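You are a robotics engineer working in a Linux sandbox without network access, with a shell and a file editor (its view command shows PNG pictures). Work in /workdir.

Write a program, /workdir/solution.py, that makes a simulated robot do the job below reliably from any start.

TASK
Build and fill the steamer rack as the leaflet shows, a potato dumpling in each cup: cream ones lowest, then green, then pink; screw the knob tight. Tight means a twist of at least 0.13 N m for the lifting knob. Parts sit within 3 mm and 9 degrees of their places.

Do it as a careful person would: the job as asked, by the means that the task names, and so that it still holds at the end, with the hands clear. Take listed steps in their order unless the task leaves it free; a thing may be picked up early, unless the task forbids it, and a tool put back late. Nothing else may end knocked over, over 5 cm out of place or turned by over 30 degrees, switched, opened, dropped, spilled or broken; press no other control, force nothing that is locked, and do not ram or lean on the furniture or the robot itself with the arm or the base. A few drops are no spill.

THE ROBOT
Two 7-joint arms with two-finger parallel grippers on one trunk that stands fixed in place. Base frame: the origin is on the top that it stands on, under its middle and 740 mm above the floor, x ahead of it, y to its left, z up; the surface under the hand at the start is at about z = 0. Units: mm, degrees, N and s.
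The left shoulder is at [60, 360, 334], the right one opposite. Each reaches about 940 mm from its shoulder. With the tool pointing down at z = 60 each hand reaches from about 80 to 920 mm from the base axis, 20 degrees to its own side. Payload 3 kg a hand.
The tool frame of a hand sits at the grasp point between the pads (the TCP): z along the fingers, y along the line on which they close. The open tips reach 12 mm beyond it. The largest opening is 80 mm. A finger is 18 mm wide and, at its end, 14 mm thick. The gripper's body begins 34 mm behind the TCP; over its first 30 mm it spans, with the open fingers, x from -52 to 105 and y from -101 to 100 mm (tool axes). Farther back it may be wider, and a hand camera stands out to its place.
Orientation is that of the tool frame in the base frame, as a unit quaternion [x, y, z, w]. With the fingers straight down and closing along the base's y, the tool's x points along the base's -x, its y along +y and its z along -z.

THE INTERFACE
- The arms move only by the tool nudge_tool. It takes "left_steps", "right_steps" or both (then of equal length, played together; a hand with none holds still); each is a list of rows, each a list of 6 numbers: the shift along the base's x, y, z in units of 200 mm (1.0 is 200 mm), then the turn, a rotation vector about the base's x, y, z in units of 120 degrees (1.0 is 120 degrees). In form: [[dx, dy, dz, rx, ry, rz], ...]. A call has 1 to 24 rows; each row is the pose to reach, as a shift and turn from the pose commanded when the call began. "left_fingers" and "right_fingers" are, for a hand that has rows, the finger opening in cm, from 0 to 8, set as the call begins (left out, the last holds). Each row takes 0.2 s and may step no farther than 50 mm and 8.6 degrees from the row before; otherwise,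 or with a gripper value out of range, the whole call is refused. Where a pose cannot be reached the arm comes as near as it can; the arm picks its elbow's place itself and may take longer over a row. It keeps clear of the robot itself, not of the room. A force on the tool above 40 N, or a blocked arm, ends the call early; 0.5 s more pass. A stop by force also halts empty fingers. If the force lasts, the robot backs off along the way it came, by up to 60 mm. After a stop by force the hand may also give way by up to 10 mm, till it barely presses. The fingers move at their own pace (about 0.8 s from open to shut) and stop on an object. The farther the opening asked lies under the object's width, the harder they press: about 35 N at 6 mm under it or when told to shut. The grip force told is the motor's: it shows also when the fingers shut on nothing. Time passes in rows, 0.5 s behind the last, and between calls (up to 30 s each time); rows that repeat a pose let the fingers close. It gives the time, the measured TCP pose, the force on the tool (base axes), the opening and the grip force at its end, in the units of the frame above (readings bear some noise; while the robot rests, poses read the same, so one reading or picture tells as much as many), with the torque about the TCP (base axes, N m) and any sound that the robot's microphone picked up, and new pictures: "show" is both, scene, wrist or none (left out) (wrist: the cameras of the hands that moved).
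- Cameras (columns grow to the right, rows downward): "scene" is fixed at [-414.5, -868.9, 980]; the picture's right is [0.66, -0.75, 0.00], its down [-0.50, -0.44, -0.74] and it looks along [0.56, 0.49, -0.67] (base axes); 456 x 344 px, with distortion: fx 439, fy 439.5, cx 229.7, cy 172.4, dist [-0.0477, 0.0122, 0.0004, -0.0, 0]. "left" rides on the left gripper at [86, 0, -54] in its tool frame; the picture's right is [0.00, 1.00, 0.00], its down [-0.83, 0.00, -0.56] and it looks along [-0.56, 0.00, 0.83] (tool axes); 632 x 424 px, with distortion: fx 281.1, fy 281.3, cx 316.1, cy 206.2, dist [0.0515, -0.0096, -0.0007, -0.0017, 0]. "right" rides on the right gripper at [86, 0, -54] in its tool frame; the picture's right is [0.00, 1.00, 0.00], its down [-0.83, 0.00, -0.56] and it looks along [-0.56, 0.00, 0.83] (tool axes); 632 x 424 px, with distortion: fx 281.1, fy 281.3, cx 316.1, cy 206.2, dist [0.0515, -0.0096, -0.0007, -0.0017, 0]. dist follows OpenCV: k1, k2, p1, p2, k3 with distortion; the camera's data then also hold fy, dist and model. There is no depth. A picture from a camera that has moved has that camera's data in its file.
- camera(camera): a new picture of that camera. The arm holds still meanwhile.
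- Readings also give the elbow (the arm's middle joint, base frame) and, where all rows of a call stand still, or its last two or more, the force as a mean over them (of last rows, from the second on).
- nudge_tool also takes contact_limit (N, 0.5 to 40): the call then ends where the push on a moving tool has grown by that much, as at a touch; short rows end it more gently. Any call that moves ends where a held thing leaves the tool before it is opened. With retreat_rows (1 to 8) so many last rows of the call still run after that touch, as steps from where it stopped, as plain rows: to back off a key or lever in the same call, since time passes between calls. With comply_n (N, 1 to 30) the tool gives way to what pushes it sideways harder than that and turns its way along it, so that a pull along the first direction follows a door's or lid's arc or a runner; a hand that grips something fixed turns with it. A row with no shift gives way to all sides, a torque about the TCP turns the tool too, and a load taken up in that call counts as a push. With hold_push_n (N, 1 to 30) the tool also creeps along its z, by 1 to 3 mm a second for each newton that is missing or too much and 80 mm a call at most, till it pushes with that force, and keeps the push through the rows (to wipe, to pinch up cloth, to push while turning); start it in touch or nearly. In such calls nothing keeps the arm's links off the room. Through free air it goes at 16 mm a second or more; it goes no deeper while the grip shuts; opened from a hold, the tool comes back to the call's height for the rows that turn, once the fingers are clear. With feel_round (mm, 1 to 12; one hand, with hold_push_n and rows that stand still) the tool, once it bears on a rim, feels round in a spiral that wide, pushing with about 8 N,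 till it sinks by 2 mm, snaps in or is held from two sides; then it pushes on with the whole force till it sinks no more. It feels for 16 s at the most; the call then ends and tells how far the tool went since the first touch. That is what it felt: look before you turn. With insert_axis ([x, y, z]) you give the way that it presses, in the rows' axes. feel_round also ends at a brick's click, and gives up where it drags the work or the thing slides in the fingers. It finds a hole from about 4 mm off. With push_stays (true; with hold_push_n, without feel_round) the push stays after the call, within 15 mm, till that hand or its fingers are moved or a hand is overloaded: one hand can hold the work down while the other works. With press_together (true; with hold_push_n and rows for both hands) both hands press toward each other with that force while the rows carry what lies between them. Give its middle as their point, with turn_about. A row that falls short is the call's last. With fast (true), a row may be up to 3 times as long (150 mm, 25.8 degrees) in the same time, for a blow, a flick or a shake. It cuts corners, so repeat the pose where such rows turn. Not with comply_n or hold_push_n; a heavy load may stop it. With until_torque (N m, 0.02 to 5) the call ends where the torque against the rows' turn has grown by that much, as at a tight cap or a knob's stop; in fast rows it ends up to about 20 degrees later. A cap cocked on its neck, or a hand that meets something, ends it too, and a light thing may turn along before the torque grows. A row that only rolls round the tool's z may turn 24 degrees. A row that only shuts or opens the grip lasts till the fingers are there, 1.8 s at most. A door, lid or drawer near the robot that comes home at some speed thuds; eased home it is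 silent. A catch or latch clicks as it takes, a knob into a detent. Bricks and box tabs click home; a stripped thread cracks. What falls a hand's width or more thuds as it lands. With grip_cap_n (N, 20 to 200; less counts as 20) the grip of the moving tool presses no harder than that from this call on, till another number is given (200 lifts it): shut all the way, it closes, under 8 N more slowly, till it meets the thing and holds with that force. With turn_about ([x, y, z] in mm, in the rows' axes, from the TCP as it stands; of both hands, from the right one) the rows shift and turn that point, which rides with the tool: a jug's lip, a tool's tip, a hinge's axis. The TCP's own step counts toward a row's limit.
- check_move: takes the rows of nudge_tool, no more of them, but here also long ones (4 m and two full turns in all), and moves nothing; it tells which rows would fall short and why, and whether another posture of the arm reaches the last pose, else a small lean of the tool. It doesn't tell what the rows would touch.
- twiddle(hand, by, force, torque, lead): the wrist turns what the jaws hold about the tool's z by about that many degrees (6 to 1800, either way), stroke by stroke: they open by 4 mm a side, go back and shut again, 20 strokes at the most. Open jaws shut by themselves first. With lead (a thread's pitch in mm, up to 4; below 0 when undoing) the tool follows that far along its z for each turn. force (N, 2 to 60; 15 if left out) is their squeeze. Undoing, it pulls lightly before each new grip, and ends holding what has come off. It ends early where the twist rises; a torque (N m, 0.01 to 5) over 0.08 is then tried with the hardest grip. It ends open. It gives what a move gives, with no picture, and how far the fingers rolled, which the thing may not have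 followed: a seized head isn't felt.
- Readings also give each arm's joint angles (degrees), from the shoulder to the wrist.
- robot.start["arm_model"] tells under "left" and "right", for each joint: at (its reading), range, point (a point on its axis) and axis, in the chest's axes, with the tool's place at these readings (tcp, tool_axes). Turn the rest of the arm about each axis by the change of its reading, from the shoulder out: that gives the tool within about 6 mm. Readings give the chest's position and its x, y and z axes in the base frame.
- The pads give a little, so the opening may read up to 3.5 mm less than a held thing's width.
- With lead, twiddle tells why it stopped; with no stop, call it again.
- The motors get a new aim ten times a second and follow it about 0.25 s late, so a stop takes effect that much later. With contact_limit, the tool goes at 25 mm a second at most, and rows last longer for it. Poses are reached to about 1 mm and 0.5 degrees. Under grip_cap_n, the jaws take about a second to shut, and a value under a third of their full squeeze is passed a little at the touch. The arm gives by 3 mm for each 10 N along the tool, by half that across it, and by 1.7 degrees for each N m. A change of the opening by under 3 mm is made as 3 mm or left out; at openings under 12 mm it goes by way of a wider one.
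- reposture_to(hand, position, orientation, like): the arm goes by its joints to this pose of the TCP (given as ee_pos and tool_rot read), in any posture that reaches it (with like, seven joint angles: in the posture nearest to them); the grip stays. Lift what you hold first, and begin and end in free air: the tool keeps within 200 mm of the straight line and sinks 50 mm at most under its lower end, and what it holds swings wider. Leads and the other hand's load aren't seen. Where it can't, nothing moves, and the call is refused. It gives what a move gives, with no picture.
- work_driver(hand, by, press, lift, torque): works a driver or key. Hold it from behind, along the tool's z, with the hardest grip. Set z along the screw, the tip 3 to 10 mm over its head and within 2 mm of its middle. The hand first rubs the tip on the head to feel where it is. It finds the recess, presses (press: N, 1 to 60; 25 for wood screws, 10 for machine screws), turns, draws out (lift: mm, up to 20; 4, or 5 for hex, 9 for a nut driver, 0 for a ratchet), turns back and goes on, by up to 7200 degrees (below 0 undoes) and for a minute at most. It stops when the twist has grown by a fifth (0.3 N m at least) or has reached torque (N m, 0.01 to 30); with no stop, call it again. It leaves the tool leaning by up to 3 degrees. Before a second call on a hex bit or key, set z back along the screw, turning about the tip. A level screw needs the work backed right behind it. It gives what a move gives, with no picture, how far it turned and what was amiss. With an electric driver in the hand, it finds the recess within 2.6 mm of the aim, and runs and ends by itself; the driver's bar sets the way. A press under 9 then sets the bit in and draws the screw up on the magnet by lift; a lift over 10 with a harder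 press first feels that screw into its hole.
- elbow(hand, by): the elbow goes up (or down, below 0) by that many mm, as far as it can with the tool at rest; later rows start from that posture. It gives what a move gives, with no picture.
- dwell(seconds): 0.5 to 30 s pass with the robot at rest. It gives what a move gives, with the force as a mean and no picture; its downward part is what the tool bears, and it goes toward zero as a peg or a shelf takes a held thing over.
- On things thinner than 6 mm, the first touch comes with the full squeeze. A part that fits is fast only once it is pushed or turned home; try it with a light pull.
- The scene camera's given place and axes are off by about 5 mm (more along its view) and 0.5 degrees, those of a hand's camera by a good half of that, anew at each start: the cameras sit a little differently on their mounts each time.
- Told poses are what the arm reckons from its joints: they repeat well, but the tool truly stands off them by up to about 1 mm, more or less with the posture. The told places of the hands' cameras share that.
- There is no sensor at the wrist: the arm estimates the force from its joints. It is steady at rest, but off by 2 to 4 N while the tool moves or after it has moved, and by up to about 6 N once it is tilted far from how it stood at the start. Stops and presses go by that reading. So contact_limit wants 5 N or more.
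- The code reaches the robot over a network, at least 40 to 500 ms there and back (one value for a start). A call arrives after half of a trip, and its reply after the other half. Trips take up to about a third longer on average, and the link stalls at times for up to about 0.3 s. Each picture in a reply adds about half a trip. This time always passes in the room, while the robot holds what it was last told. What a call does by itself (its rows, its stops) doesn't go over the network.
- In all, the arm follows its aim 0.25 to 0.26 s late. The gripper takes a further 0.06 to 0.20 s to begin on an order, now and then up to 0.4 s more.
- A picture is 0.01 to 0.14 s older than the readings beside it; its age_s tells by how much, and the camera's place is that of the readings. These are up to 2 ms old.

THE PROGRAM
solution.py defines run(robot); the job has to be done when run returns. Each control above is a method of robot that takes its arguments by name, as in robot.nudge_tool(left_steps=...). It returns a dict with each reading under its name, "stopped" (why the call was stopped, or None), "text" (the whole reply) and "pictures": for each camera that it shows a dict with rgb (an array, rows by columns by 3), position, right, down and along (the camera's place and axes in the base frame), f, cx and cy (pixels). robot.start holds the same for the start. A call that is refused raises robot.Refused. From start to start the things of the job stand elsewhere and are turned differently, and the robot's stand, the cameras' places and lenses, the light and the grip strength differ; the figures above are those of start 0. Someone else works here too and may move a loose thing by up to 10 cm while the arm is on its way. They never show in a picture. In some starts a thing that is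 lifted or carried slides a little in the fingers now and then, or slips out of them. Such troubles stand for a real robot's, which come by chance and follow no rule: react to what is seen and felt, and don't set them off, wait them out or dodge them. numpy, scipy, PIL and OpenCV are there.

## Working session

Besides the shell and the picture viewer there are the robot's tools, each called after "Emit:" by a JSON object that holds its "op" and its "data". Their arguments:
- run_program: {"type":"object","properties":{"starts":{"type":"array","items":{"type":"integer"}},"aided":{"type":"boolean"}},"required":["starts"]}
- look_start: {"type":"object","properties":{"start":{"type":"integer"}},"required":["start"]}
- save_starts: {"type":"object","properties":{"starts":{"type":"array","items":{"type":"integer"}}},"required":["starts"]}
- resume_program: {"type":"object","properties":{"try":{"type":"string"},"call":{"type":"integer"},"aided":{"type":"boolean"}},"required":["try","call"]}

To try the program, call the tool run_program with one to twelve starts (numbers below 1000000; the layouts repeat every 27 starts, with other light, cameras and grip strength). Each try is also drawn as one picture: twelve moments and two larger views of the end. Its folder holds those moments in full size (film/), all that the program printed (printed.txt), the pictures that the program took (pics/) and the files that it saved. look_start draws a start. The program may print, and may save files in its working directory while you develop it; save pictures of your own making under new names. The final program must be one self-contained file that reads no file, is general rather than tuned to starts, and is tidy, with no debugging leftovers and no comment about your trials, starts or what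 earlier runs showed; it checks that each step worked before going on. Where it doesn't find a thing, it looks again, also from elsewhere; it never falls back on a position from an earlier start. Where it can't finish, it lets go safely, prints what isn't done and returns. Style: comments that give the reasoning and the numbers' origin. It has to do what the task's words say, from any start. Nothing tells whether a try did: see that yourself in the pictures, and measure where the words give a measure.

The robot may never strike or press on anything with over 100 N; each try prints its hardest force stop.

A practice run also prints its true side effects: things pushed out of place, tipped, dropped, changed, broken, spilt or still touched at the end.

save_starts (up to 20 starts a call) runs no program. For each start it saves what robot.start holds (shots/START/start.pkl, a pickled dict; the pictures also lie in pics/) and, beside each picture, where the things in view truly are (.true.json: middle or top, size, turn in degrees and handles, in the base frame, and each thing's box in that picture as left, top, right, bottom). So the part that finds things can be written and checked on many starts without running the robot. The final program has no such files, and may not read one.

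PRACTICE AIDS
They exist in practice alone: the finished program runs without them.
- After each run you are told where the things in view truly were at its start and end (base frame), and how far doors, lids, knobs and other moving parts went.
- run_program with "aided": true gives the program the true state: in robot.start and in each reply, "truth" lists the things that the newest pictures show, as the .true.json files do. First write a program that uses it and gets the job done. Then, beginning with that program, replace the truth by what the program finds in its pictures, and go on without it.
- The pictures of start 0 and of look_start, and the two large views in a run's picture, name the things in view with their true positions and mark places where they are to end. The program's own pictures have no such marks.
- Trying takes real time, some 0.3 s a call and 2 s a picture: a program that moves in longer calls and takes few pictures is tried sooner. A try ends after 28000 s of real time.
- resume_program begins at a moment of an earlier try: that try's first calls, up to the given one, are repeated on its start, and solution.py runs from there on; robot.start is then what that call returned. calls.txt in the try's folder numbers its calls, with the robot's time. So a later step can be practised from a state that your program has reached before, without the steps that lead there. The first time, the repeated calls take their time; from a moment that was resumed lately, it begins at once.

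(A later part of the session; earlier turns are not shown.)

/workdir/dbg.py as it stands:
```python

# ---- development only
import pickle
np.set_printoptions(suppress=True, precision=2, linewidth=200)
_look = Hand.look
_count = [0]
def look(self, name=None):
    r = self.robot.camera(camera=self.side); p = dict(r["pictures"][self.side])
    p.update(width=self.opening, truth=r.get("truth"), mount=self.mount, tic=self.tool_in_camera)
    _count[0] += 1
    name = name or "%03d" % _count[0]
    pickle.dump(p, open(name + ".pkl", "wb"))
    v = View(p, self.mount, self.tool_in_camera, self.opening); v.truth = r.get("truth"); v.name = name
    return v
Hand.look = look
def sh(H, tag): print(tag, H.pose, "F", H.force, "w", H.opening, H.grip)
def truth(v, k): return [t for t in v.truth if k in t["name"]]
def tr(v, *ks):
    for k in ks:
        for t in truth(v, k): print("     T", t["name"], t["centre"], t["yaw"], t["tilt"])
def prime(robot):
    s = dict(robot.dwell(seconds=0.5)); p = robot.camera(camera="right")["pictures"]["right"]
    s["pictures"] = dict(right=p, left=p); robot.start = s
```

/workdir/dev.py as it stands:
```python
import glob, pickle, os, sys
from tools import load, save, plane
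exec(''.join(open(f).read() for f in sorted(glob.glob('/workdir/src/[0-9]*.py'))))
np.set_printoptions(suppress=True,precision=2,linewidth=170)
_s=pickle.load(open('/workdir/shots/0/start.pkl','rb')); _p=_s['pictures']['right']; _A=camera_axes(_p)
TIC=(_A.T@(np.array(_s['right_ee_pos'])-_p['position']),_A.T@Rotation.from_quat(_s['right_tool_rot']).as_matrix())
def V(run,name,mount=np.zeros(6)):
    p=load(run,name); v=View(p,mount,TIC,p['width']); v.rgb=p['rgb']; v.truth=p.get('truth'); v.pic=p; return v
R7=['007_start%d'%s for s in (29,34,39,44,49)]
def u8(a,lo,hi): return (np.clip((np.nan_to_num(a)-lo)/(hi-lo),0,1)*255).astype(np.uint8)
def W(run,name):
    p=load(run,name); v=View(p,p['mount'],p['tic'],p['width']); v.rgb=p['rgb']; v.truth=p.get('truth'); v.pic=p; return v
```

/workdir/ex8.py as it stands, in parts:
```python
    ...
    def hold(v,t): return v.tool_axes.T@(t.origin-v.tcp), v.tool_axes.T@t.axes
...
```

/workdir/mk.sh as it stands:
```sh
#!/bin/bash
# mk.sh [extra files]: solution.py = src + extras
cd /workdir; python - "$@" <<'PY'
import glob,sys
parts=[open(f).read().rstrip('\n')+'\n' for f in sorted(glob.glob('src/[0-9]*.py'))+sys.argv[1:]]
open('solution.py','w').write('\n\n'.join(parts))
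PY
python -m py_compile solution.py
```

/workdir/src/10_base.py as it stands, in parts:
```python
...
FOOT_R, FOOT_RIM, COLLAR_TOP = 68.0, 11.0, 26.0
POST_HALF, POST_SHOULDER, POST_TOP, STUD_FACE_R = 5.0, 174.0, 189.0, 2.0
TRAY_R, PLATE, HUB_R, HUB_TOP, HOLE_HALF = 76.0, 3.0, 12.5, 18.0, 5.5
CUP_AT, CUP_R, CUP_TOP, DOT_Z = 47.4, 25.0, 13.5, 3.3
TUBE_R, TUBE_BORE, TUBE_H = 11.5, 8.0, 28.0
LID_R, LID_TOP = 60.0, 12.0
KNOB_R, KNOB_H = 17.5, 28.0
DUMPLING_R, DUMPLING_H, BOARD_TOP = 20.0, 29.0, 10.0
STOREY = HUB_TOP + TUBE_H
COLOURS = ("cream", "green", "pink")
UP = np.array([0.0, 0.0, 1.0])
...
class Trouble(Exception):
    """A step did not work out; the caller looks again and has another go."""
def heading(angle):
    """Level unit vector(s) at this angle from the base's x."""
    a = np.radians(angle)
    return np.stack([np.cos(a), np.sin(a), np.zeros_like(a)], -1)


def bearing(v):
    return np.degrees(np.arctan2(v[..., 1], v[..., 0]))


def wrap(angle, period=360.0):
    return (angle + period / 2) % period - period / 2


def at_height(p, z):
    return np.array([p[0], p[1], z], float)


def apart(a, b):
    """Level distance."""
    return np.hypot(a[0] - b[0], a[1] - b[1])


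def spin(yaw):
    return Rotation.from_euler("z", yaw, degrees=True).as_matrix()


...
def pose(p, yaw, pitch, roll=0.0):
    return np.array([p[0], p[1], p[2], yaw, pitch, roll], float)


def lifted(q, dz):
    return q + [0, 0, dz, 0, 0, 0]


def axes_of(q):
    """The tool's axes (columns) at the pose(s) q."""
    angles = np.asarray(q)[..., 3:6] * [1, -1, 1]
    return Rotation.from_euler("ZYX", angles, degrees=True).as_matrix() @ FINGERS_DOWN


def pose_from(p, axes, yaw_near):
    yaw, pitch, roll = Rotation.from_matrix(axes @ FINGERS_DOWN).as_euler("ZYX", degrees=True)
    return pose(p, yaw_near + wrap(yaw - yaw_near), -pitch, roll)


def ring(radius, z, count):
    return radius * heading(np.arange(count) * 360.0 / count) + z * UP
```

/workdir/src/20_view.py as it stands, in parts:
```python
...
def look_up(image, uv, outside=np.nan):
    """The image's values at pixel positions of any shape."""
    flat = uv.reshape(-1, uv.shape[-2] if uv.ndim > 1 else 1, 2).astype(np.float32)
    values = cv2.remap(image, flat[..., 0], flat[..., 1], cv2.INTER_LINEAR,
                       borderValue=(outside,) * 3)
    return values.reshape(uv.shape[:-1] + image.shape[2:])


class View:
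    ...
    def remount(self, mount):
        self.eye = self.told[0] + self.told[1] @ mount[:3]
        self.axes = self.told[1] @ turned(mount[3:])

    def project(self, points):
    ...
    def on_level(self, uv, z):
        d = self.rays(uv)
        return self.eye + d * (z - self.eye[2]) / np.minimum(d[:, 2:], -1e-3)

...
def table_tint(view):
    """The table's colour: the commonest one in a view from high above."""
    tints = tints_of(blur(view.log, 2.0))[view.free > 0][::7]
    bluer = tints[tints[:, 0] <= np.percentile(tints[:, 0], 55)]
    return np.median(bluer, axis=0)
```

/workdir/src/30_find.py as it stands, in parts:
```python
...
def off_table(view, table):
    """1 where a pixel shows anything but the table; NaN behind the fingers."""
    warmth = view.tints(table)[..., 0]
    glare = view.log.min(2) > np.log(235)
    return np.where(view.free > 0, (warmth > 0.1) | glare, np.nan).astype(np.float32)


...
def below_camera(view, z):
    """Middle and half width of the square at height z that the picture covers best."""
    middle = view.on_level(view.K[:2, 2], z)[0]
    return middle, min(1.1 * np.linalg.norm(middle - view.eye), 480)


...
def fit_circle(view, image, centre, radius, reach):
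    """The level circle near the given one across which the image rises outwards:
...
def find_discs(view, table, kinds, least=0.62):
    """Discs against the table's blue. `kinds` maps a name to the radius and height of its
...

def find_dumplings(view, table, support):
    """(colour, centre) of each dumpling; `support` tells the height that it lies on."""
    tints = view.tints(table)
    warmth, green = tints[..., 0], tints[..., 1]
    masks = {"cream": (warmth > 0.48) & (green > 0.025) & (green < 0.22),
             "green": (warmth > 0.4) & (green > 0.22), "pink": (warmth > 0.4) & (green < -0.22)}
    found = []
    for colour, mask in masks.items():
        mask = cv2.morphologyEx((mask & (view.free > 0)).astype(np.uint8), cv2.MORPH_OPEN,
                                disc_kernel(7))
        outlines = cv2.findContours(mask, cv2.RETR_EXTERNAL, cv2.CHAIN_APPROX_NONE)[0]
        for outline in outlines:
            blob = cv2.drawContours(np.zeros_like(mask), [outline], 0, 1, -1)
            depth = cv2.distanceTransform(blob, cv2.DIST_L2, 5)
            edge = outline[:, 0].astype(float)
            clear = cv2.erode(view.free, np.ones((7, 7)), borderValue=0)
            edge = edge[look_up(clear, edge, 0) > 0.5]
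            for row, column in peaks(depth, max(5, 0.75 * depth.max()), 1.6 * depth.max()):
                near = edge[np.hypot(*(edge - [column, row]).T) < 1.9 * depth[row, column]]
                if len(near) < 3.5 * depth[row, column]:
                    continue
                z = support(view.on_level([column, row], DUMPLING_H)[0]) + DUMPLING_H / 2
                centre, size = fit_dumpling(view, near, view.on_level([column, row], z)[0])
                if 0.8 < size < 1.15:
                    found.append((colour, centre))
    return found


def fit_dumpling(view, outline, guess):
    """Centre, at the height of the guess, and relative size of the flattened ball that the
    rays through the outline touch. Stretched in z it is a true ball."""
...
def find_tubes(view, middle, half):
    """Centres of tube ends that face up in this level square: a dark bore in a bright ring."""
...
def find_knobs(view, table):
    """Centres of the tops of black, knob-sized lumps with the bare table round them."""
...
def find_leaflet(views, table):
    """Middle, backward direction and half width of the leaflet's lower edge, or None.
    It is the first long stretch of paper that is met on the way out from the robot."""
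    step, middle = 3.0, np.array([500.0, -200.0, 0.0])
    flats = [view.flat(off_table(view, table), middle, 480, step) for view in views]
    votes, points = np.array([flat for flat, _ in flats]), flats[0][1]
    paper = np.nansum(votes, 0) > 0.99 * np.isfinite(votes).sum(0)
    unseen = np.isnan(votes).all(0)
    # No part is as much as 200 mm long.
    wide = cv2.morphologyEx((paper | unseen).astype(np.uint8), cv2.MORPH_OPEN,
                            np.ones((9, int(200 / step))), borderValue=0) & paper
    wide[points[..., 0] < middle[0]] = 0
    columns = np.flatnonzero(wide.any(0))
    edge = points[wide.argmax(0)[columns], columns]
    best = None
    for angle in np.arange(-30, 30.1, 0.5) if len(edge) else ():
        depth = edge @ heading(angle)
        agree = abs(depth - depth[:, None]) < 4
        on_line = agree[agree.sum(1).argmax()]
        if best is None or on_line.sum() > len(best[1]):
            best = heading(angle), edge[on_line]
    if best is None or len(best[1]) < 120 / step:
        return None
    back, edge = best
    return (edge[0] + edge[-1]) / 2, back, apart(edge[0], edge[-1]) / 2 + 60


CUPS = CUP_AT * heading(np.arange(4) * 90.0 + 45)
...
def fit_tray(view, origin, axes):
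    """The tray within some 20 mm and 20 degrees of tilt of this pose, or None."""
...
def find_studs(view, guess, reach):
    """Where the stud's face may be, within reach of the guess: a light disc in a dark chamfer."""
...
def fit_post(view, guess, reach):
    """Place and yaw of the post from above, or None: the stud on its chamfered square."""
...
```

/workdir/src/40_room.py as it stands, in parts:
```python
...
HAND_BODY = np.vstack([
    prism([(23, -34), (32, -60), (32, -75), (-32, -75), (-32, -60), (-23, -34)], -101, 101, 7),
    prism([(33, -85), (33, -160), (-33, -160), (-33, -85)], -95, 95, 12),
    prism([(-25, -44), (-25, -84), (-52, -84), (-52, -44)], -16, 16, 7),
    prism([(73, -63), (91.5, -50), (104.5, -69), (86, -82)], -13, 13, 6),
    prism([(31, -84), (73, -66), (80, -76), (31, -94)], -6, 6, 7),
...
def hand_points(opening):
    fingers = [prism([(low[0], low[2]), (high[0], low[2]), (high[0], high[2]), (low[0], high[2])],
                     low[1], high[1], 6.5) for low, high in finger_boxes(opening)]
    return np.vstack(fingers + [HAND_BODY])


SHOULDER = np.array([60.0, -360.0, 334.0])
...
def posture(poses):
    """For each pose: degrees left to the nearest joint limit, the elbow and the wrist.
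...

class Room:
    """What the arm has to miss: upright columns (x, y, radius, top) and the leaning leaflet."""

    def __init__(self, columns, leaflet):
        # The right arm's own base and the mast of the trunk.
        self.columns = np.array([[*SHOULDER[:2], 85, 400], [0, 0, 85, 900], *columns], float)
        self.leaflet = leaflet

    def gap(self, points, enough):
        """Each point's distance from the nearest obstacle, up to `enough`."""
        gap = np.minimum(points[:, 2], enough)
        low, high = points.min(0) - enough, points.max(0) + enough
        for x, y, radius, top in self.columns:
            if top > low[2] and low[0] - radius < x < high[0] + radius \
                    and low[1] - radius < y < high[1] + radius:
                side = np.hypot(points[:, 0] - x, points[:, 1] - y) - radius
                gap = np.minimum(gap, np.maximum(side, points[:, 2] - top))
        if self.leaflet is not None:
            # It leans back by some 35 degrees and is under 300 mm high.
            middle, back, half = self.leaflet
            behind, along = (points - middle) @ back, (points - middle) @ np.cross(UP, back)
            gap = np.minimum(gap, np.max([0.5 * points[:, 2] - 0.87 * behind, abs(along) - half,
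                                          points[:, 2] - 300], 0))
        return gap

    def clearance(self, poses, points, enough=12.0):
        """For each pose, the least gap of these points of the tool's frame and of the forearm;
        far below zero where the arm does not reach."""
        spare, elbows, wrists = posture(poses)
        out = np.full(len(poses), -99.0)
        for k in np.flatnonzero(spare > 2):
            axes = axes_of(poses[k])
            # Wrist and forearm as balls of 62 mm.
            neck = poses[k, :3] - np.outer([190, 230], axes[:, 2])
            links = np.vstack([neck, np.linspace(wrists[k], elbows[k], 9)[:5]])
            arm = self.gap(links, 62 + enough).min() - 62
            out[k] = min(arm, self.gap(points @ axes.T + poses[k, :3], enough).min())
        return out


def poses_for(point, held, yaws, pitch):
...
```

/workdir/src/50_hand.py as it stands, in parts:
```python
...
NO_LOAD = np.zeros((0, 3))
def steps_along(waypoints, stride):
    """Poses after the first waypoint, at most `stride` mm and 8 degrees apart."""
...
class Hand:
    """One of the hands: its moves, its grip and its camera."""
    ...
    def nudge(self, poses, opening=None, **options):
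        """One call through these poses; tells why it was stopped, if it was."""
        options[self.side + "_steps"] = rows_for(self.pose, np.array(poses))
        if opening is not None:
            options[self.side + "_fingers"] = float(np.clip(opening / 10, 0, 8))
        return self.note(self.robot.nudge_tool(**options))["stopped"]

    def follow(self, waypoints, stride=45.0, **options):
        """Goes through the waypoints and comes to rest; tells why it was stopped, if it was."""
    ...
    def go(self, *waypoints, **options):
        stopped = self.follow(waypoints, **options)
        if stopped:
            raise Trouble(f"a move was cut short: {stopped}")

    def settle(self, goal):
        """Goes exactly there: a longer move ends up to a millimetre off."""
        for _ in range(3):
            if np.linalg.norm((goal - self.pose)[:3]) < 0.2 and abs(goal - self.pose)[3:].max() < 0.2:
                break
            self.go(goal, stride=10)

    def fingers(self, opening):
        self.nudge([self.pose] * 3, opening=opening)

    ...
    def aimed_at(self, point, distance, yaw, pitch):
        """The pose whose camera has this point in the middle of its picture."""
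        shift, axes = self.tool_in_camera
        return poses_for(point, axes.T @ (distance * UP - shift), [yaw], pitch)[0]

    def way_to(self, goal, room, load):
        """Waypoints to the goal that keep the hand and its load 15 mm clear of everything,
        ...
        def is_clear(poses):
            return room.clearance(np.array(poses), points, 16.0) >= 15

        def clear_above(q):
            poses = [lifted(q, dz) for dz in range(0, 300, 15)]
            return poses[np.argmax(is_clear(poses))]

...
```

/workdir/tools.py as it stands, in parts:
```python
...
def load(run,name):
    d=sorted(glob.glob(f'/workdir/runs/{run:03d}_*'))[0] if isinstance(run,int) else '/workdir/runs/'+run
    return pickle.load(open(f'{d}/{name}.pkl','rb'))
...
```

```bash
cd /workdir; python - <<'EOF'
s=open('src/10_base.py').read()
s=s.replace("TUBE_R, TUBE_BORE, TUBE_H = 11.5, 8.0, 28.0","TUBE_R, TUBE_BORE, TUBE_H = 11.5, 7.5, 28.0")
open('src/10_base.py','w').write(s)
s=open('src/30_find.py').read()
s=s.replace("""    back, edge = best
    return (edge[0] + edge[-1]) / 2, back, apart(edge[0], edge[-1]) / 2 + 60
""","""    # Its ends are where the table shows again behind that line.
    back, edge = best
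    along, inside = np.arange(-600, 600, 5.0), edge[len(edge) // 2]
    probes = inside + 25 * back + along[:, None] * np.cross(UP, back)
    bare = np.any([look_up(off_table(view, table), view.project(probes)) < 0.5 for view in views], 0)
    ends = along[bare & (along < 0)].max(initial=-600), along[bare & (along > 0)].min(initial=600)
    return inside + np.mean(ends) * np.cross(UP, back), back, np.ptp(ends) / 2
""")
open('src/30_find.py','w').write(s)
s=open('src/40_room.py').read()
a=s.index("class Room")
s=s[:a]+'''class Room:
    """What the arm has to miss: upright columns (x, y, radius, top) and the leaning leaflet.
    As nothing overhangs, a pose that is clear can be reached and left straight from above."""

    def __init__(self, columns, leaflet):
        # The bases of both arms and the mast between them.
        robot = [[60, -360, 85, 400], [60, 360, 95, 700], [0, 0, 85, 900]]
        self.columns = np.array([*robot, *columns], float)
        self.leaflet = leaflet

    def gap(self, points, enough):
        """Each point's distance from the nearest obstacle but the table, up to `enough`."""
        gap = np.full(len(points), float(enough))
        low, high = points.min(0) - enough, points.max(0) + enough
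        for x, y, radius, top in self.columns:
            if top > low[2] and low[0] - radius < x < high[0] + radius \\
                    and low[1] - radius < y < high[1] + radius:
                side = np.hypot(points[:, 0] - x, points[:, 1] - y) - radius
                gap = np.minimum(gap, np.maximum(side, points[:, 2] - top))
        if self.leaflet is not None:
            # It leans back by 30 degrees or more and is under 300 mm high.
            middle, back, half = self.leaflet
            behind, along = (points - middle) @ back, (points - middle) @ np.cross(UP, back)
            gap = np.minimum(gap, np.max([0.5 * points[:, 2] - 0.87 * behind, abs(along) - half,
                                          points[:, 2] - 300], 0))
        return gap

    def clearance(self, poses, points, enough=12.0, rise=0.0):
        """For each pose, the least gap of these points of the tool's frame and of the forearm;
        far below zero where the arm does not reach it, or cannot rise from it by `rise`."""
        spare, elbows, wrists = posture(poses)
        for dz in (rise / 2, rise) if rise else ():
            spare = np.minimum(spare, posture(lifted(poses, dz))[0])
        out = np.full(len(poses), -99.0)
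        for k in np.flatnonzero(spare > 2):
            axes = axes_of(poses[k])
            # Wrist and forearm as balls of 62 mm.
            neck = poses[k, :3] - np.outer([190, 230], axes[:, 2])
            links = np.vstack([neck, np.linspace(wrists[k], elbows[k], 9)[:5]])
            arm = min(self.gap(links, 62 + enough).min(), links[:, 2].min()) - 62
            out[k] = min(arm, self.gap(points @ axes.T + poses[k, :3], enough).min())
        return out


YAWS = np.arange(-170, 270, 8.0)


def poses_for(point, held, yaws, pitch):
    """The poses at these yaws that bring the tool frame's point `held` to `point`."""
    poses = np.array([pose(point, yaw, pitch) for yaw in yaws])
    poses[:, :3] -= axes_of(poses) @ held
    return poses


def ease(poses):
    """A small bonus, in mm of clearance, for poses well inside the joints' ranges."""
    turn = poses[:, 3] - bearing(poses[:, :3] - SHOULDER)
    return 0.25 * np.clip(posture(poses)[0], 0, 6) - abs(turn - 30) / 150


def best_of(poses, room, points, rise):
    """The pose with the most room, and that room."""
    clearance = room.clearance(poses, points, rise=rise)
    best = np.argmax(clearance + ease(poses))
    return poses[best], clearance[best]
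'''
open('src/40_room.py','w').write(s)
s=open('src/50_hand.py').read()
a=s.index("    def settle"); b=s.index("    def fingers")
s=s[:a]+'''    def shift(self, offsets, **options):
        """One call of plain shifts. Turns by tenths of a degree would only wind up the
        friction in the wrist, so fine moves leave them out."""
        return self.nudge([self.pose + np.r_[offset, 0, 0, 0] for offset in offsets], **options)

    def point(self, held):
        """Where this point of the tool's frame is now."""
        return self.pose[:3] + axes_of(self.pose) @ held

    def centre(self, held, goal, within):
        """Brings a point of the tool's frame to the goal. The joints stick and slip by
        up to a millimetre, so this takes some tries."""
        for _ in range(8):
            miss = goal - self.point(held)
            if np.hypot(*miss[:2]) < within and abs(miss[2]) < 1.0:
                break
            self.shift([0.8 * miss] * 3)

    def feel_down(self, depth, limit=6.0):
        """Goes slowly down by up to `depth`; tells whether it met something."""
        count = min(int(depth / 2) + 1, 22)
        stopped = self.shift(np.outer(np.minimum(np.arange(1, count + 2), count), -UP * depth / count),
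                             contact_limit=limit)
        if stopped and "force" not in stopped:
            raise Trouble(f"a move was cut short: {stopped}")
        return bool(stopped)

'''+s[b:]
s=s.replace("""            return room.clearance(np.array(poses), points, 16.0) >= 15
""","""            lowest = poses[:, 2] + (axes_of(poses)[:, 2] @ points.T).min(1)
            return (room.clearance(poses, points, 16.0) >= 15) & (lowest >= 15)
""").replace("poses = [lifted(q, dz) for dz in range(0, 300, 15)]","poses = np.array([lifted(q, dz) for dz in range(0, 300, 15)])")
open('src/50_hand.py','w').write(s)
EOF
cat > src/60_parts.py <<'EOF'
# ---------------------------------------------------------------- what is where

# Each kind of thing as columns: radius and height.
SHAPES = {"tray": [(TRAY_R, CUP_TOP), (HUB_R, HUB_TOP)], "lid": [(LID_R, PLATE), (HUB_R, LID_TOP)],
          "tube": [(TUBE_R, TUBE_H)], "knob": [(KNOB_R, KNOB_H)],
          **{colour: [(DUMPLING_R, 22), (14, DUMPLING_H)] for colour in COLOURS}}


class Thing:
    """A loose part: its kind, the middle of its underside and its yaw."""

    def __init__(self, kind, at, yaw=0.0):
        self.kind, self.at, self.yaw = kind, at, yaw

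    def columns(self):
        return [[*self.at[:2], radius, self.at[2] + top] for radius, top in SHAPES[self.kind]]


class Rack:
    """The foot and what sits on its post."""

    def __init__(self):
        self.post, self.yaw = None, 0.0
        self.parts = []
        # The top tray: its turn from the post's yaw and which of its cups are filled.
        self.twist, self.filled = 0.0, set()

    @property
    def seat(self):
        """The height at which the next part comes to rest."""
        return COLLAR_TOP + sum(SHAPES[kind][-1][1] for kind in self.parts)

    @property
    def floor(self):
        """The height of the top tray's underside."""
        return COLLAR_TOP + STOREY * (self.parts.count("tray") - 1)

    def cups(self):
        return at_height(self.post, self.floor) + CUPS @ spin(self.yaw + self.twist).T

    def move_to(self, post, yaw):
        self.post, self.yaw = post, self.yaw + wrap(yaw - self.yaw, 90)

    def columns(self):
        middle = list(self.post[:2])
        corners = self.post + ring(POST_HALF, 0, 4) @ spin(self.yaw + 45).T
        columns = [middle + [3, POST_TOP], middle + [POST_HALF, POST_SHOULDER + 1],
                   middle + [HUB_R, self.seat], middle + [FOOT_R, FOOT_RIM + 6],
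                   *[[*corner[:2], 2.1, POST_SHOULDER + 1] for corner in corners]]
        if self.parts:
            columns.append(middle + [TRAY_R, self.floor + CUP_TOP])
            for cup in self.cups()[sorted(self.filled)]:
                columns += Thing(COLOURS[0], cup + (PLATE + 1) * UP).columns()
        if "lid" in self.parts:
            columns.append(middle + [LID_R, COLLAR_TOP + 3 * STOREY + PLATE])
        return columns


class Hold:
    """How a part sits in the hand: the middle of its underside and its axes in the tool's frame."""

    def __init__(self, thing, tcp, tool_axes, at, axes):
        self.thing = thing
        self.at, self.axes = tool_axes.T @ (at - tcp), tool_axes.T @ axes

    def seen_from(self, view):
        """The part's place and axes in the room when this picture was taken."""
        return view.tcp + view.tool_axes @ self.at, view.tool_axes @ self.axes

    def carry(self, point, part_yaw, yaw_near):
        """The hand's pose that has the part level at this point and yaw."""
        axes = spin(part_yaw) @ self.axes.T
        return pose_from(point - axes @ self.at, axes, yaw_near)

    def poses(self, point, part_yaws):
        """All such poses, also those that differ by a full turn of the wrist."""
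        poses = np.array([self.carry(point, part_yaw, near) for part_yaw in part_yaws
                          for near in (0, 110)])
        return np.unique(poses.round(3), axis=0)

    def points(self):
        rings = [ring(share * radius, z, int(share * radius) + 4) for share in (0.2, 0.6, 1)
                 for radius, top in SHAPES[self.thing.kind] for z in (0, top)]
        return np.vstack(rings) @ self.axes.T + self.at
EOF
cat > src/70_job.py <<'EOF'
# ---------------------------------------------------------------- the job

# Pitch, height of the TCP and how far it stays short of the tube's axis. The flatter
# grips are as low as the hand's body allows; only they pass the post at the lowest storey.
TUBE_GRIPS = ((-35, 23.0, 5.0), (-45, 22.0, 5.0), (-55, 24.0, 5.5), (-65, 32.5, 6.0))
DUMPLING_PITCHES = (-45, -35, -25, -15, 12, 20)


def dumpling_in_hand(pitch):
    """A dumpling's middle in the tool's frame: near the pads' lowest corner, since the
    fingers have to stay above the cup's rim."""
    return np.array([np.clip(pitch / 6, -3.5, 3.5), 0, 7.0])


def finger_depth(pitch):
    """How far the fingers reach below the TCP."""
    return 12 * np.cos(np.radians(pitch)) + 9 * abs(np.sin(np.radians(pitch)))


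class Job:
    def __init__(self, robot):
        self.robot = robot
        self.hand = Hand(robot, "right")
        self.table = self.leaflet = self.hold = None
        self.things, self.board = [], []
        self.rack = Rack()

    # ------------------------------------------------------------ looking

    def room(self, without=None):
        columns = [c for thing in self.things if thing is not without for c in thing.columns()]
        rack = self.rack.columns() if self.rack.post is not None else []
        return Room(columns + self.board + rack, self.leaflet)

    def travel(self, goal):
        self.hand.travel(goal, self.room(), self.hold.points() if self.hold else NO_LOAD)

    def loose(self, kind):
        found = [thing for thing in self.things if thing.kind == kind]
        if not found:
            raise Trouble(f"no {kind} part is in sight")
        return found

    def survey(self):
        """Looks over the table from above the post's and the leaflet's reach."""
        hand, views = self.hand, []
        sweep = [-430, -130, 170] if hand.pose[1] < -130 else [170, -130, -430]
        hand.go(lifted(hand.pose, np.clip(250 - hand.pose[2], 0, None)))
        for y in sweep:
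            hand.go(hand.aimed_at([390, y, 0], 425, 0, -38))
            views.append(hand.look())
        if self.table is None:
            self.table = table_tint(views[1])
        self.take_stock(views)
        return views

    def take_stock(self, views):
        table, rack = self.table, self.rack
        self.leaflet = find_leaflet(views, table) or self.leaflet
        discs = {"tray": (TRAY_R, PLATE), "lid": (LID_R, PLATE), "foot": (FOOT_R, FOOT_RIM)}
        seen = []
        for view in views:
            found = find_discs(view, table, discs)
            found += [("tube", at) for at in find_tubes(view, *below_camera(view, TUBE_H))]
            found += [("knob", at) for at in find_knobs(view, table)]
            found = [Thing(kind, at_height(at, 0)) for kind, at in found]
            found += [Thing(*dumpling) for dumpling in find_dumplings(view, table)]
            seen += [(apart(thing.at, view.eye), thing) for thing in found]
        self.things = []
        bare = Room([], self.leaflet)
        # Of several sightings of one thing, the steepest is the truest.
        for _, thing in sorted(seen, key=lambda sighting: sighting[0]):
            if bare.gap(thing.at[None], 1)[0] > 0 and all(
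                    apart(thing.at, other.at) > 20 for other in self.things):
                self.things.append(thing)
        feet = [thing for thing in self.things if thing.kind == "foot"]
        self.things = [thing for thing in self.things if thing.kind != "foot"]
        if feet and not rack.parts:
            rack.post = feet[0].at
        if rack.post is None:
            raise Trouble("the foot is not in sight")
        self.things = [thing for thing in self.things if apart(thing.at, rack.post) > 75]
        self.board += [[*thing.at[:2], 52, BOARD_TOP] for thing in self.things
                       if thing.at[2] > 0 and all(apart(thing.at, c) > 20 for c in self.board)]

    def calibrate(self):
        """The camera sits some millimetres off its told place; the post allows half of one."""
        hand, views, fits = self.hand, [], []
        tray = max(self.loose("tray"), key=lambda thing: thing.at[0])
        for yaw, pitch in ((-10, -34), (60, -10), (125, -34)):
            self.travel(hand.aimed_at(tray.at, 190, yaw, pitch))
            views.append(hand.look())
            fits.append(fit_tray(views[-1], tray.at, np.eye(3)))
            if fits[-1] is None:
                raise Trouble("the tray's perforations were not found")
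        mount, slack = calibrate(views, fits, hand.mount)
        if slack > 0.6:
            raise Trouble("the views of the tray do not agree")
        hand.mount = mount

    def find_post(self):
        """Measures the post from straight above, where its top shows as a square."""
        hand, rack = self.hand, self.rack
        shift, axes = hand.tool_in_camera
        camera = axes.T @ (hand.mount[:3] - shift)
        for _ in range(3):
            eye = at_height(rack.post, max(262, rack.seat + 105))
            poses = poses_for(eye, camera, YAWS, -20)
            clearance = self.room().clearance(poses, hand_points(hand.opening), 20)
            self.travel(poses[np.argmax(clearance + ease(poses) - abs(YAWS - hand.pose[3]) / 100)])
            view = hand.look()
            post = fit_post(view, rack.post, 30)
            if post is None:
                break
            rack.move_to(*post)
            if apart(rack.post, view.eye) < 5:
                return
        raise Trouble("the post is not where it was")

    def approach(self, thing, plan, measure, hover):
        """Hovers over the grip that `plan` chooses until a close look agrees with what was
        known of the thing. Returns the grip, moved to where the thing was last seen."""
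        for _ in range(4):
            grip, opening = plan()
            if self.hand.pose[2] < grip[2] + hover - 5 or abs(self.hand.opening - opening) > 3:
                self.hand.fingers(opening)
            self.travel(lifted(grip, hover))
            before = thing.at, thing.yaw
            measure(self.hand.look(), thing)
            turn = wrap(thing.yaw - before[1], 90)
            if np.linalg.norm(thing.at - before[0]) < 6 and abs(turn) < 4:
                return pose(thing.at + spin(turn) @ (grip[:3] - before[0]), grip[3] + turn, grip[4])
        raise Trouble(f"the {thing.kind} part does not keep still")

    def take(self, thing, opening, widths):
        """Shuts the fingers and lifts the thing a little."""
        hand = self.hand
        hand.fingers(opening)
        if not widths[0] < hand.opening < widths[1] or hand.grip < 1:
            raise Trouble(f"the fingers missed the {thing.kind} part")
        self.things.remove(thing)
        self.hold = Hold(thing, hand.pose[:3], axes_of(hand.pose), thing.at, spin(thing.yaw))
        hand.go(lifted(hand.pose, 35), stride=10)

    def let_go(self, opening):
        self.hand.fingers(opening)
        self.hold = None

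    # ------------------------------------------------------------ parts on the post

    def thread(self, part_yaws, measure, body):
        """Sets the held part on the post and lowers it to just above its seat."""
        hand, rack = self.hand, self.rack
        seated, _ = best_of(self.hold.poses(at_height(rack.post, rack.seat + body), part_yaws),
                            self.room(), HAND_BODY, POST_TOP - rack.seat)
        part_yaw = bearing((axes_of(seated) @ self.hold.axes)[:, 0])

        def over(z):
            return self.hold.carry(at_height(rack.post, z), part_yaw, seated[3])

        self.travel(over(POST_TOP + 8))
        measure(hand.look())
        hand.go(over(POST_TOP + 3), stride=5)
        hand.centre(self.hold.at, at_height(rack.post, POST_TOP + 3), 0.8)
        if hand.feel_down(POST_TOP - POST_SHOULDER):
            raise Trouble("the part met the stud")
        view = hand.look()
        measure(view)
        studs = find_studs(view, rack.post, 2.5)
        print('   stud', [s - rack.post for s in studs], hand.point(self.hold.at) - rack.post)
        if not studs:
            raise Trouble("the stud does not show in the hole")
        rack.post = at_height(studs[0], 0)
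        hand.centre(self.hold.at, at_height(rack.post, POST_SHOULDER + 3), 0.35)
        # Small circles on the way down let the chamfer guide the part in.
        row = np.arange(1, 24)
        circles = 1.7 * np.clip(np.minimum(row, 22 - row) / 2, 0, 1)[:, None] * heading(60.0 * row)
        stopped = hand.shift(circles - np.outer(np.minimum(row / 22, 1) * 9, UP), contact_limit=12)
        measure(hand.look())
        print('   wiggled', stopped, hand.point(self.hold.at) - rack.post, hand.force)
        if hand.point(self.hold.at)[2] > POST_SHOULDER - 2:
            raise Trouble("the part caught on the post's shoulder")
        stopped = hand.follow([over(rack.seat + body + 1)], stride=5, contact_limit=8)
        print('   lowered', stopped, hand.point(self.hold.at) - rack.post, hand.force)

    # ------------------------------------------------------------ trays

    def plan_tray(self, tray):
        """Across the outside of one cup, a little outward of its middle: held so, a tray
        stays level, and the camera sees it whole and looks down its hole."""
        ways = tray.yaw + 45 + np.arange(-270, 361, 90.0)
        poses = np.array([pose(tray.at + (CUP_AT + 4.5) * heading(way) + 18 * UP, way, -45)
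                          for way in ways])
        grip, clearance = best_of(poses, self.room(tray), hand_points(62), 60)
        if clearance < 2:
            raise Trouble("there is no room to take the tray")
        return grip, 62

    @staticmethod
    def measure_tray(view, tray):
        fit = fit_tray(view, tray.at, np.eye(3))
        if fit is None:
            raise Trouble("the tray is not where it was")
        tray.at, tray.yaw = at_height(fit.origin, 0), fit.yaw

    def measure_held_tray(self, view):
        at, axes = self.hold.seen_from(view)
        fit = fit_tray(view, at, axes)
        if fit is None:
            raise Trouble("the tray is not in the hand as it was")
        print('   tray in hand', fit.origin - at, round(fit.tilt, 1), len(fit.model))
        self.hold = Hold(self.hold.thing, view.tcp, view.tool_axes, fit.origin, fit.axes)

    def add_tray(self):
        hand, rack = self.hand, self.rack
        self.find_post()
        tray = min(self.loose("tray"), key=lambda thing: apart(thing.at, SHOULDER))
        grip = self.approach(tray, lambda: self.plan_tray(tray), self.measure_tray, 28)
        hand.go(lifted(grip, 7), stride=12)
        # The cups are low: the fingertips go down till they touch the plate.
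        hand.feel_down(11)
        self.take(tray, 0, (45, 52))
        self.measure_held_tray(hand.look())
        self.thread(rack.yaw + np.arange(4) * 90, self.measure_held_tray, 0)
        self.let_go(62)
        hand.go(lifted(hand.pose, 50))
        fit = fit_tray(hand.look(), at_height(rack.post, rack.seat), spin(rack.yaw))
        print('   seated', fit.origin - rack.post, wrap(fit.yaw - rack.yaw, 90), fit.tilt)
        rack.parts.append("tray")
        rack.twist, rack.filled = wrap(fit.yaw - rack.yaw, 90), set()

    # ------------------------------------------------------------ tubes

    def plan_tube(self, tubes):
        """The tube, grip and height of release with the most room at both ends."""
        rack, plans = self.rack, []
        for pitch, height, short in TUBE_GRIPS:
            held = axes_of(pose(UP, 0, pitch)).T @ [-short, 0, -height]
            for early in (0, 12, 36):
                _, there = best_of(poses_for(at_height(rack.post, rack.seat + early), held, YAWS, pitch),
                                   self.room(), HAND_BODY, POST_TOP - rack.seat - early)
                if there > 4:
                    break
            for tube in tubes if there > 4 else ():
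                grip, here = best_of(poses_for(tube.at, held, YAWS, pitch), self.room(tube),
                                     hand_points(40), 60)
                plans.append((min(here, 8) + min(there, 8) / 2 - early / 9 - abs(pitch + 45) / 20,
                              here, tube, grip, early))
        plans = [plan for plan in plans if plan[1] > 2]
        if not plans:
            raise Trouble("there is no room to take a tube")
        return max(plans, key=lambda plan: plan[0])[2:]

    @staticmethod
    def measure_tube(view, tube):
        found = find_tubes(view, at_height(tube.at, TUBE_H), 40)
        if not found:
            raise Trouble("the tube is not where it was")
        tube.at = at_height(min(found, key=lambda at: apart(at, tube.at)), 0)

    def measure_held_tube(self, view):
        at, axes = self.hold.seen_from(view)
        top = at + TUBE_H * axes[:, 2]
        found = find_tubes(view, top, 24)
        print('   tube in hand', [f - top for f in found], [fit_circle(view, view.light, f, 7.5, 2)[1] for f in found])
        if not found:
            raise Trouble("the tube is not in the hand as it was")
        self.hold = Hold(self.hold.thing, view.tcp, view.tool_axes, at + found[0] - top, axes)

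    def add_tube(self):
        hand, rack = self.hand, self.rack
        tube, grip, early = self.plan_tube(self.loose("tube"))
        print('   plan', tube.at, grip, early)
        grip = self.approach(tube, lambda: (self.plan_tube([tube])[1], 40), self.measure_tube, 32)
        hand.go(grip, stride=8)
        self.take(tube, 0, (18, 25))
        self.measure_held_tube(hand.look())
        self.thread(np.arange(0, 360, 8.0), self.measure_held_tube, early)
        self.let_go(40)
        rack.parts.append("tube")

    # ------------------------------------------------------------ dumplings

    def plan_dumpling(self, colour):
        """The hardest of the empty cups, and the dumpling and pitch that suit it best."""
        rack, room, ways = self.rack, self.room(), {}
        for cup in set(range(4)) - rack.filled:
            ways[cup] = {pitch: best_of(self.over_cup(cup, pitch, YAWS), room, hand_points(46),
                                        POST_TOP - rack.floor - 20) for pitch in DUMPLING_PITCHES}
        cup = min(ways, key=lambda k: sum(np.clip(way[1], 0, 8) for way in ways[k].values()))
        plans = []
        for dumpling in self.loose(colour):
            for pitch, (place, there) in ways[cup].items():
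                if there > 2:
                    grip, here = self.plan_grip(dumpling, pitch)
                    plans.append((min(here, there, 7) + (here + there) / 20
                                  - apart(dumpling.at, SHOULDER) / 400, here, cup, dumpling, grip, place))
        plans = [plan for plan in plans if plan[1] > 1]
        if not plans:
            raise Trouble("no dumpling can be brought to that cup")
        return max(plans, key=lambda plan: plan[0])[2:]

    def plan_grip(self, dumpling, pitch):
        poses = poses_for(dumpling.at + DUMPLING_H / 2 * UP, dumpling_in_hand(pitch), YAWS, pitch)
        return best_of(poses, self.room(dumpling), hand_points(54), 80)

    def over_cup(self, cup, pitch, yaws):
        """Poses with the dumpling over the cup's middle and the fingertips just above its rim."""
        poses = poses_for(self.rack.cups()[cup], dumpling_in_hand(pitch), yaws, pitch)
        poses[:, 2] = self.rack.floor + CUP_TOP + finger_depth(pitch) + 12
        return poses

    def measure_dumpling(self, view, dumpling):
        found = [at for colour, at in find_dumplings(view, self.table)
                 if colour == dumpling.kind and apart(at, dumpling.at) < 30]
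        if not found:
            raise Trouble("the dumpling is not where it was")
        dumpling.at = found[0]

    def add_dumpling(self, colour):
        hand, rack = self.hand, self.rack
        cup, dumpling, grip, place = self.plan_dumpling(colour)
        pitch = grip[4]
        print('   plan', cup, dumpling.at, grip, place)
        grip = self.approach(dumpling, lambda: (self.plan_grip(dumpling, pitch)[0], 54),
                             self.measure_dumpling, 34)
        hand.go(grip, stride=8)
        self.take(dumpling, 34.5, (33, 40))
        print('   grip', hand.opening, hand.grip)
        hand.look()
        self.travel(lifted(place, 15))
        hand.look()
        hand.go(lifted(place, -10.5), stride=5)
        self.let_go(46)
        hand.go(lifted(hand.pose, 45))
        hand.look()
        rack.filled.add(cup)

    def steps(self):
        yield "the camera's calibration", self.calibrate
        for colour in COLOURS:
            yield f"the tray for the {colour} dumplings", self.add_tray
            yield f"the tube for the {colour} dumplings", self.add_tube
            for number in range(1, 5):
                yield f"{colour} dumpling {number}", lambda colour=colour: self.add_dumpling(colour)
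EOF
python - <<'EOF'
s=open('/workdir/src/30_find.py').read()
s=s.replace('''def find_dumplings(view, table, support):
    """(colour, centre) of each dumpling; `support` tells the height that it lies on."""
    tints = view.tints(table)
''','''def find_dumplings(view, table, support=None):
    """Colour and middle of the underside of each dumpling. Unless `support` tells the height
    that they lie on, it is the table's where that shows round them, and else the board's."""
    tints, solid = view.tints(table), off_table(view, table)
''')
s=s.replace('''                z = support(view.on_level([column, row], DUMPLING_H)[0]) + DUMPLING_H / 2
                centre, size = fit_dumpling(view, near, view.on_level([column, row], z)[0])
                if 0.8 < size < 1.15:
                    found.append((colour, centre))
''','''                z = support
                if z is None:
                    around = [column, row] + ring(1.45 * depth[row, column], 0, 36)[:, :2]
                    z = 0.0 if np.sum(look_up(solid, around) < 0.5) > 14 else BOARD_TOP
                guess = view.on_level([column, row], z + DUMPLING_H / 2)[0]
                centre, size = fit_dumpling(view, near, guess)
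                if 0.8 < size < 1.15:
                    found.append((colour, at_height(centre, z)))
''')
open('/workdir/src/30_find.py','w').write(s)
EOF
cat >> dbg.py <<'EOF'
class Counted:
    def __init__(s, robot): s._r = robot; s.n = 0; s.start = robot.start; s.Refused = robot.Refused
    def __getattr__(s, k):
        f = getattr(s._r, k)
        def g(**a):
            s.n += 1; return f(**a)
        return g
def keep(job, k, n):
    import copy
    st = dict(table=job.table, leaflet=job.leaflet, board=job.board, things=[t.__dict__ for t in job.things], rack=job.rack.__dict__, mount=job.hand.mount, tic=job.hand.tool_in_camera, yaw=job.hand.pose[3])
    pickle.dump(st, open("state%02d.pkl" % k, "wb"))
def restore(robot, st):
    prime(robot); job = Job(robot)
    job.table, job.leaflet, job.board = st["table"], st["leaflet"], st["board"]
    job.things = [Thing(**t) for t in st["things"]]; job.rack.__dict__.update(st["rack"])
    job.hand.mount, job.hand.tool_in_camera = st["mount"], st["tic"]; job.hand.pose[3] = st["yaw"] + wrap(job.hand.pose[3] - st["yaw"])
    return job
EOF
cat > ex9.py <<'EOF'
def run(robot):
    robot=Counted(robot)
    Hand(robot,'left').go(pose([380,480,500],0,0))
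    job=Job(robot); views=job.survey()
    print(job.leaflet,[(t.kind,t.at[:2].round()) for t in job.things if t.kind not in COLOURS],''.join(t.kind[0] for t in job.things if t.kind in COLOURS))
    print(robot.check_move(right_steps=[[-1.2,-1,-0.5,0,0.4,0],[-1.5,-2,-0.5,0,0.4,0]])); print(robot.check_move(right_steps=[[0.1,0,0,0,0,0]]))
    for k,(name,step) in enumerate(job.steps()):
        keep(job,k,robot.n); print(k,name,'call',robot.n,'pic',_count[0])
        if k==7: break
        step()
        if k==0:
            for v in views: v.remount(job.hand.mount)
            job.take_stock(views)
    job.find_post(); tr(job.hand.look(),'plain','tray','tube'); print(job.rack.cups())
EOF
./mk.sh dbg.py ex9.py; cat > t5.py <<'EOF'
from dev import *
import time
class R: start=pickle.load(open('shots/0/start.pkl','rb'))
for r in R7:
    m=pickle.load(open(f'runs/{r}/mount.pkl','rb')); job=Job(R); job.table=table_tint(V(r,'s1')); vs=[V(r,n,m) for n in ['s0','s1','s2']]
    t0=time.time(); job.take_stock(vs); print(r,job.leaflet,''.join(t.kind[:2]+str(int(t.at[2]))+' ' for t in job.things),round(time.time()-t0,1))
    tray=min(job.loose('tray'),key=lambda t:apart(t.at,SHOULDER)); print(job.plan_tray(tray)); job.things.remove(tray); job.rack.parts=['tray']
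    t0=time.time(); a=job.plan_tube(job.loose('tube')); print(a[0].at,a[1:],round(time.time()-t0,1)); job.things.remove(a[0]); job.rack.parts+=['tube']
    for k in range(4):
        t0=time.time(); c,d,g,p=job.plan_dumpling('cream'); t1=time.time(); job.hand.pose=g; job.hand.opening=36; job.things.remove(d); w=job.hand.way_to(p,job.room(),NO_LOAD); job.rack.filled.add(c); print('  ',c,g,p,[round(x[2]) for x in w],round(t1-t0,1),round(time.time()-t1,1))
EOF
python t5.py
```

```text
007_start29 (array([ 600.57, -184.98,    0.  ]), array([1.  , 0.03, 0.  ]), np.float64(215.0)) li0 gr10 pi10 kn0 tr0 gr10 pi10 pi10 tr0 gr10 cr10 tu0 pi10 tr0 cr10 cr10 gr10 tu0 tu0 cr10  3.1
(array([282.11,  13.27,  18.  ,  45.  , -45.  ,   0.  ]), 62)
[ 180.83 -142.36    0.  ] (array([ 181.25, -136.38,   32.5 ,   86.  ,  -65.  ,    0.  ]), 0) 0.6
   2 [ 223.22 -612.77   31.92  -98.    -45.      0.  ] [ 315.53 -268.13   66.35  -82.    -45.      0.  ] [47, 246, 246, 246, 246, 66] 1.0 0.0Traceback (most recent call last):
  File "/workdir/t5.py", line 10, in <module>
    t0=time.time(); c,d,g,p=job.plan_dumpling('cream'); t1=time.time(); job.hand.pose=g; job.hand.opening=36; job.things.remove(d); w=job.hand.way_to(p,job.room(),NO_LOAD); job.rack.filled.add(c); print('  ',c,g,p,[round(x[2]) for x in w],round(t1-t0,1),round(time.time()-t1,1))
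                                                                                                                                      ~~~~~~~~~~~~~~~^^^^^^^^^^^^^^^^^^^^^^
  File "<string>", line 867, in way_to
dev.Trouble: there is no clear way
```

```bash
cd /workdir; cat > t6.py <<'EOF'
from dev import *
class R: start=pickle.load(open('shots/0/start.pkl','rb'))
r=R7[0]
m=pickle.load(open(f'runs/{r}/mount.pkl','rb')); job=Job(R); job.table=table_tint(V(r,'s1')); vs=[V(r,n,m) for n in ['s0','s1','s2']]
job.take_stock(vs); job.rack.parts=['tray','tube']
for k in range(2):
    c,d,g,p=job.plan_dumpling('cream'); job.things.remove(d); room=job.room(); job.rack.filled.add(c)
print(g,p)
for q in (g,p):
    P=np.array([lifted(q,dz) for dz in range(0,300,30)]); print(room.clearance(P,hand_points(36),16),posture(P)[0])
for z in (120,240,330):
  for b in (0,70,140):
    a,e=g.copy(),p.copy(); a[2]=e[2]=z; mid=(a+e)/2; mid[:3]+=b*heading(bearing(mid[:3]-SHOULDER)); P=steps_along([a,mid,e],40); print(z,b,posture(P)[0].round(0))
EOF
python t6.py
```

```text
[ 220.67 -474.44   32.32  -42.    -25.      0.  ] [ 315.2  -198.86   66.18   94.    -25.      0.  ]
[  7.64  16.   -99.    13.5  -99.   -99.    13.43  16.    16.    16.  ] [ 5.86  3.34  0.73  2.04  0.95  0.52  2.98  5.92  8.62 11.  ]
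[ 9.91 12.24 16.   16.   16.   16.   16.   16.   16.   16.  ] [11. 11. 11. 11. 11. 11. 11. 11. 11. 11.]
120 0 [ 0.  1.  1. -0.  1.  1.  2.  1.  3.  1.  5.  6.  6.  6.  7.  9. 10. 11.]
120 70 [-0.  1.  2.  4.  6.  6.  8. 10. 11. 11. 11. 11. 11. 11. 11. 11. 11. 11.]
120 140 [ 2.  3.  6.  8. 11. 11. 11. 11. 11. 11. 11. 11. 11. 11. 11. 11. 11. 11.]
240 0 [ 6.  6.  5.  6.  6.  6.  6.  6.  6.  7.  8.  9. 10. 11. 11. 11. 11. 11.]
240 70 [ 6.  6.  7.  9. 10. 11. 11. 11. 11. 11. 11. 11. 11. 11. 11. 11. 11. 11.]
240 140 [ 7.  8. 11. 11. 11. 11. 11. 11. 11. 11. 11. 11. 11. 11. 11. 11. 11. 11.]
330 0 [11. 11. 11. 11. 11. 11. 11. 11. 11. 11. 11. 11. 11. 11. 11. 11. 11. 11.]
330 70 [11. 11. 11. 11. 11. 11. 11. 11. 11. 11. 11. 11. 11. 11. 11. 11. 11. 11.]
330 140 [11. 11. 11. 11. 11. 11. 11. 11. 11. 11. 11. 11. 11. 11. 11. 11. 11. 11.]
```

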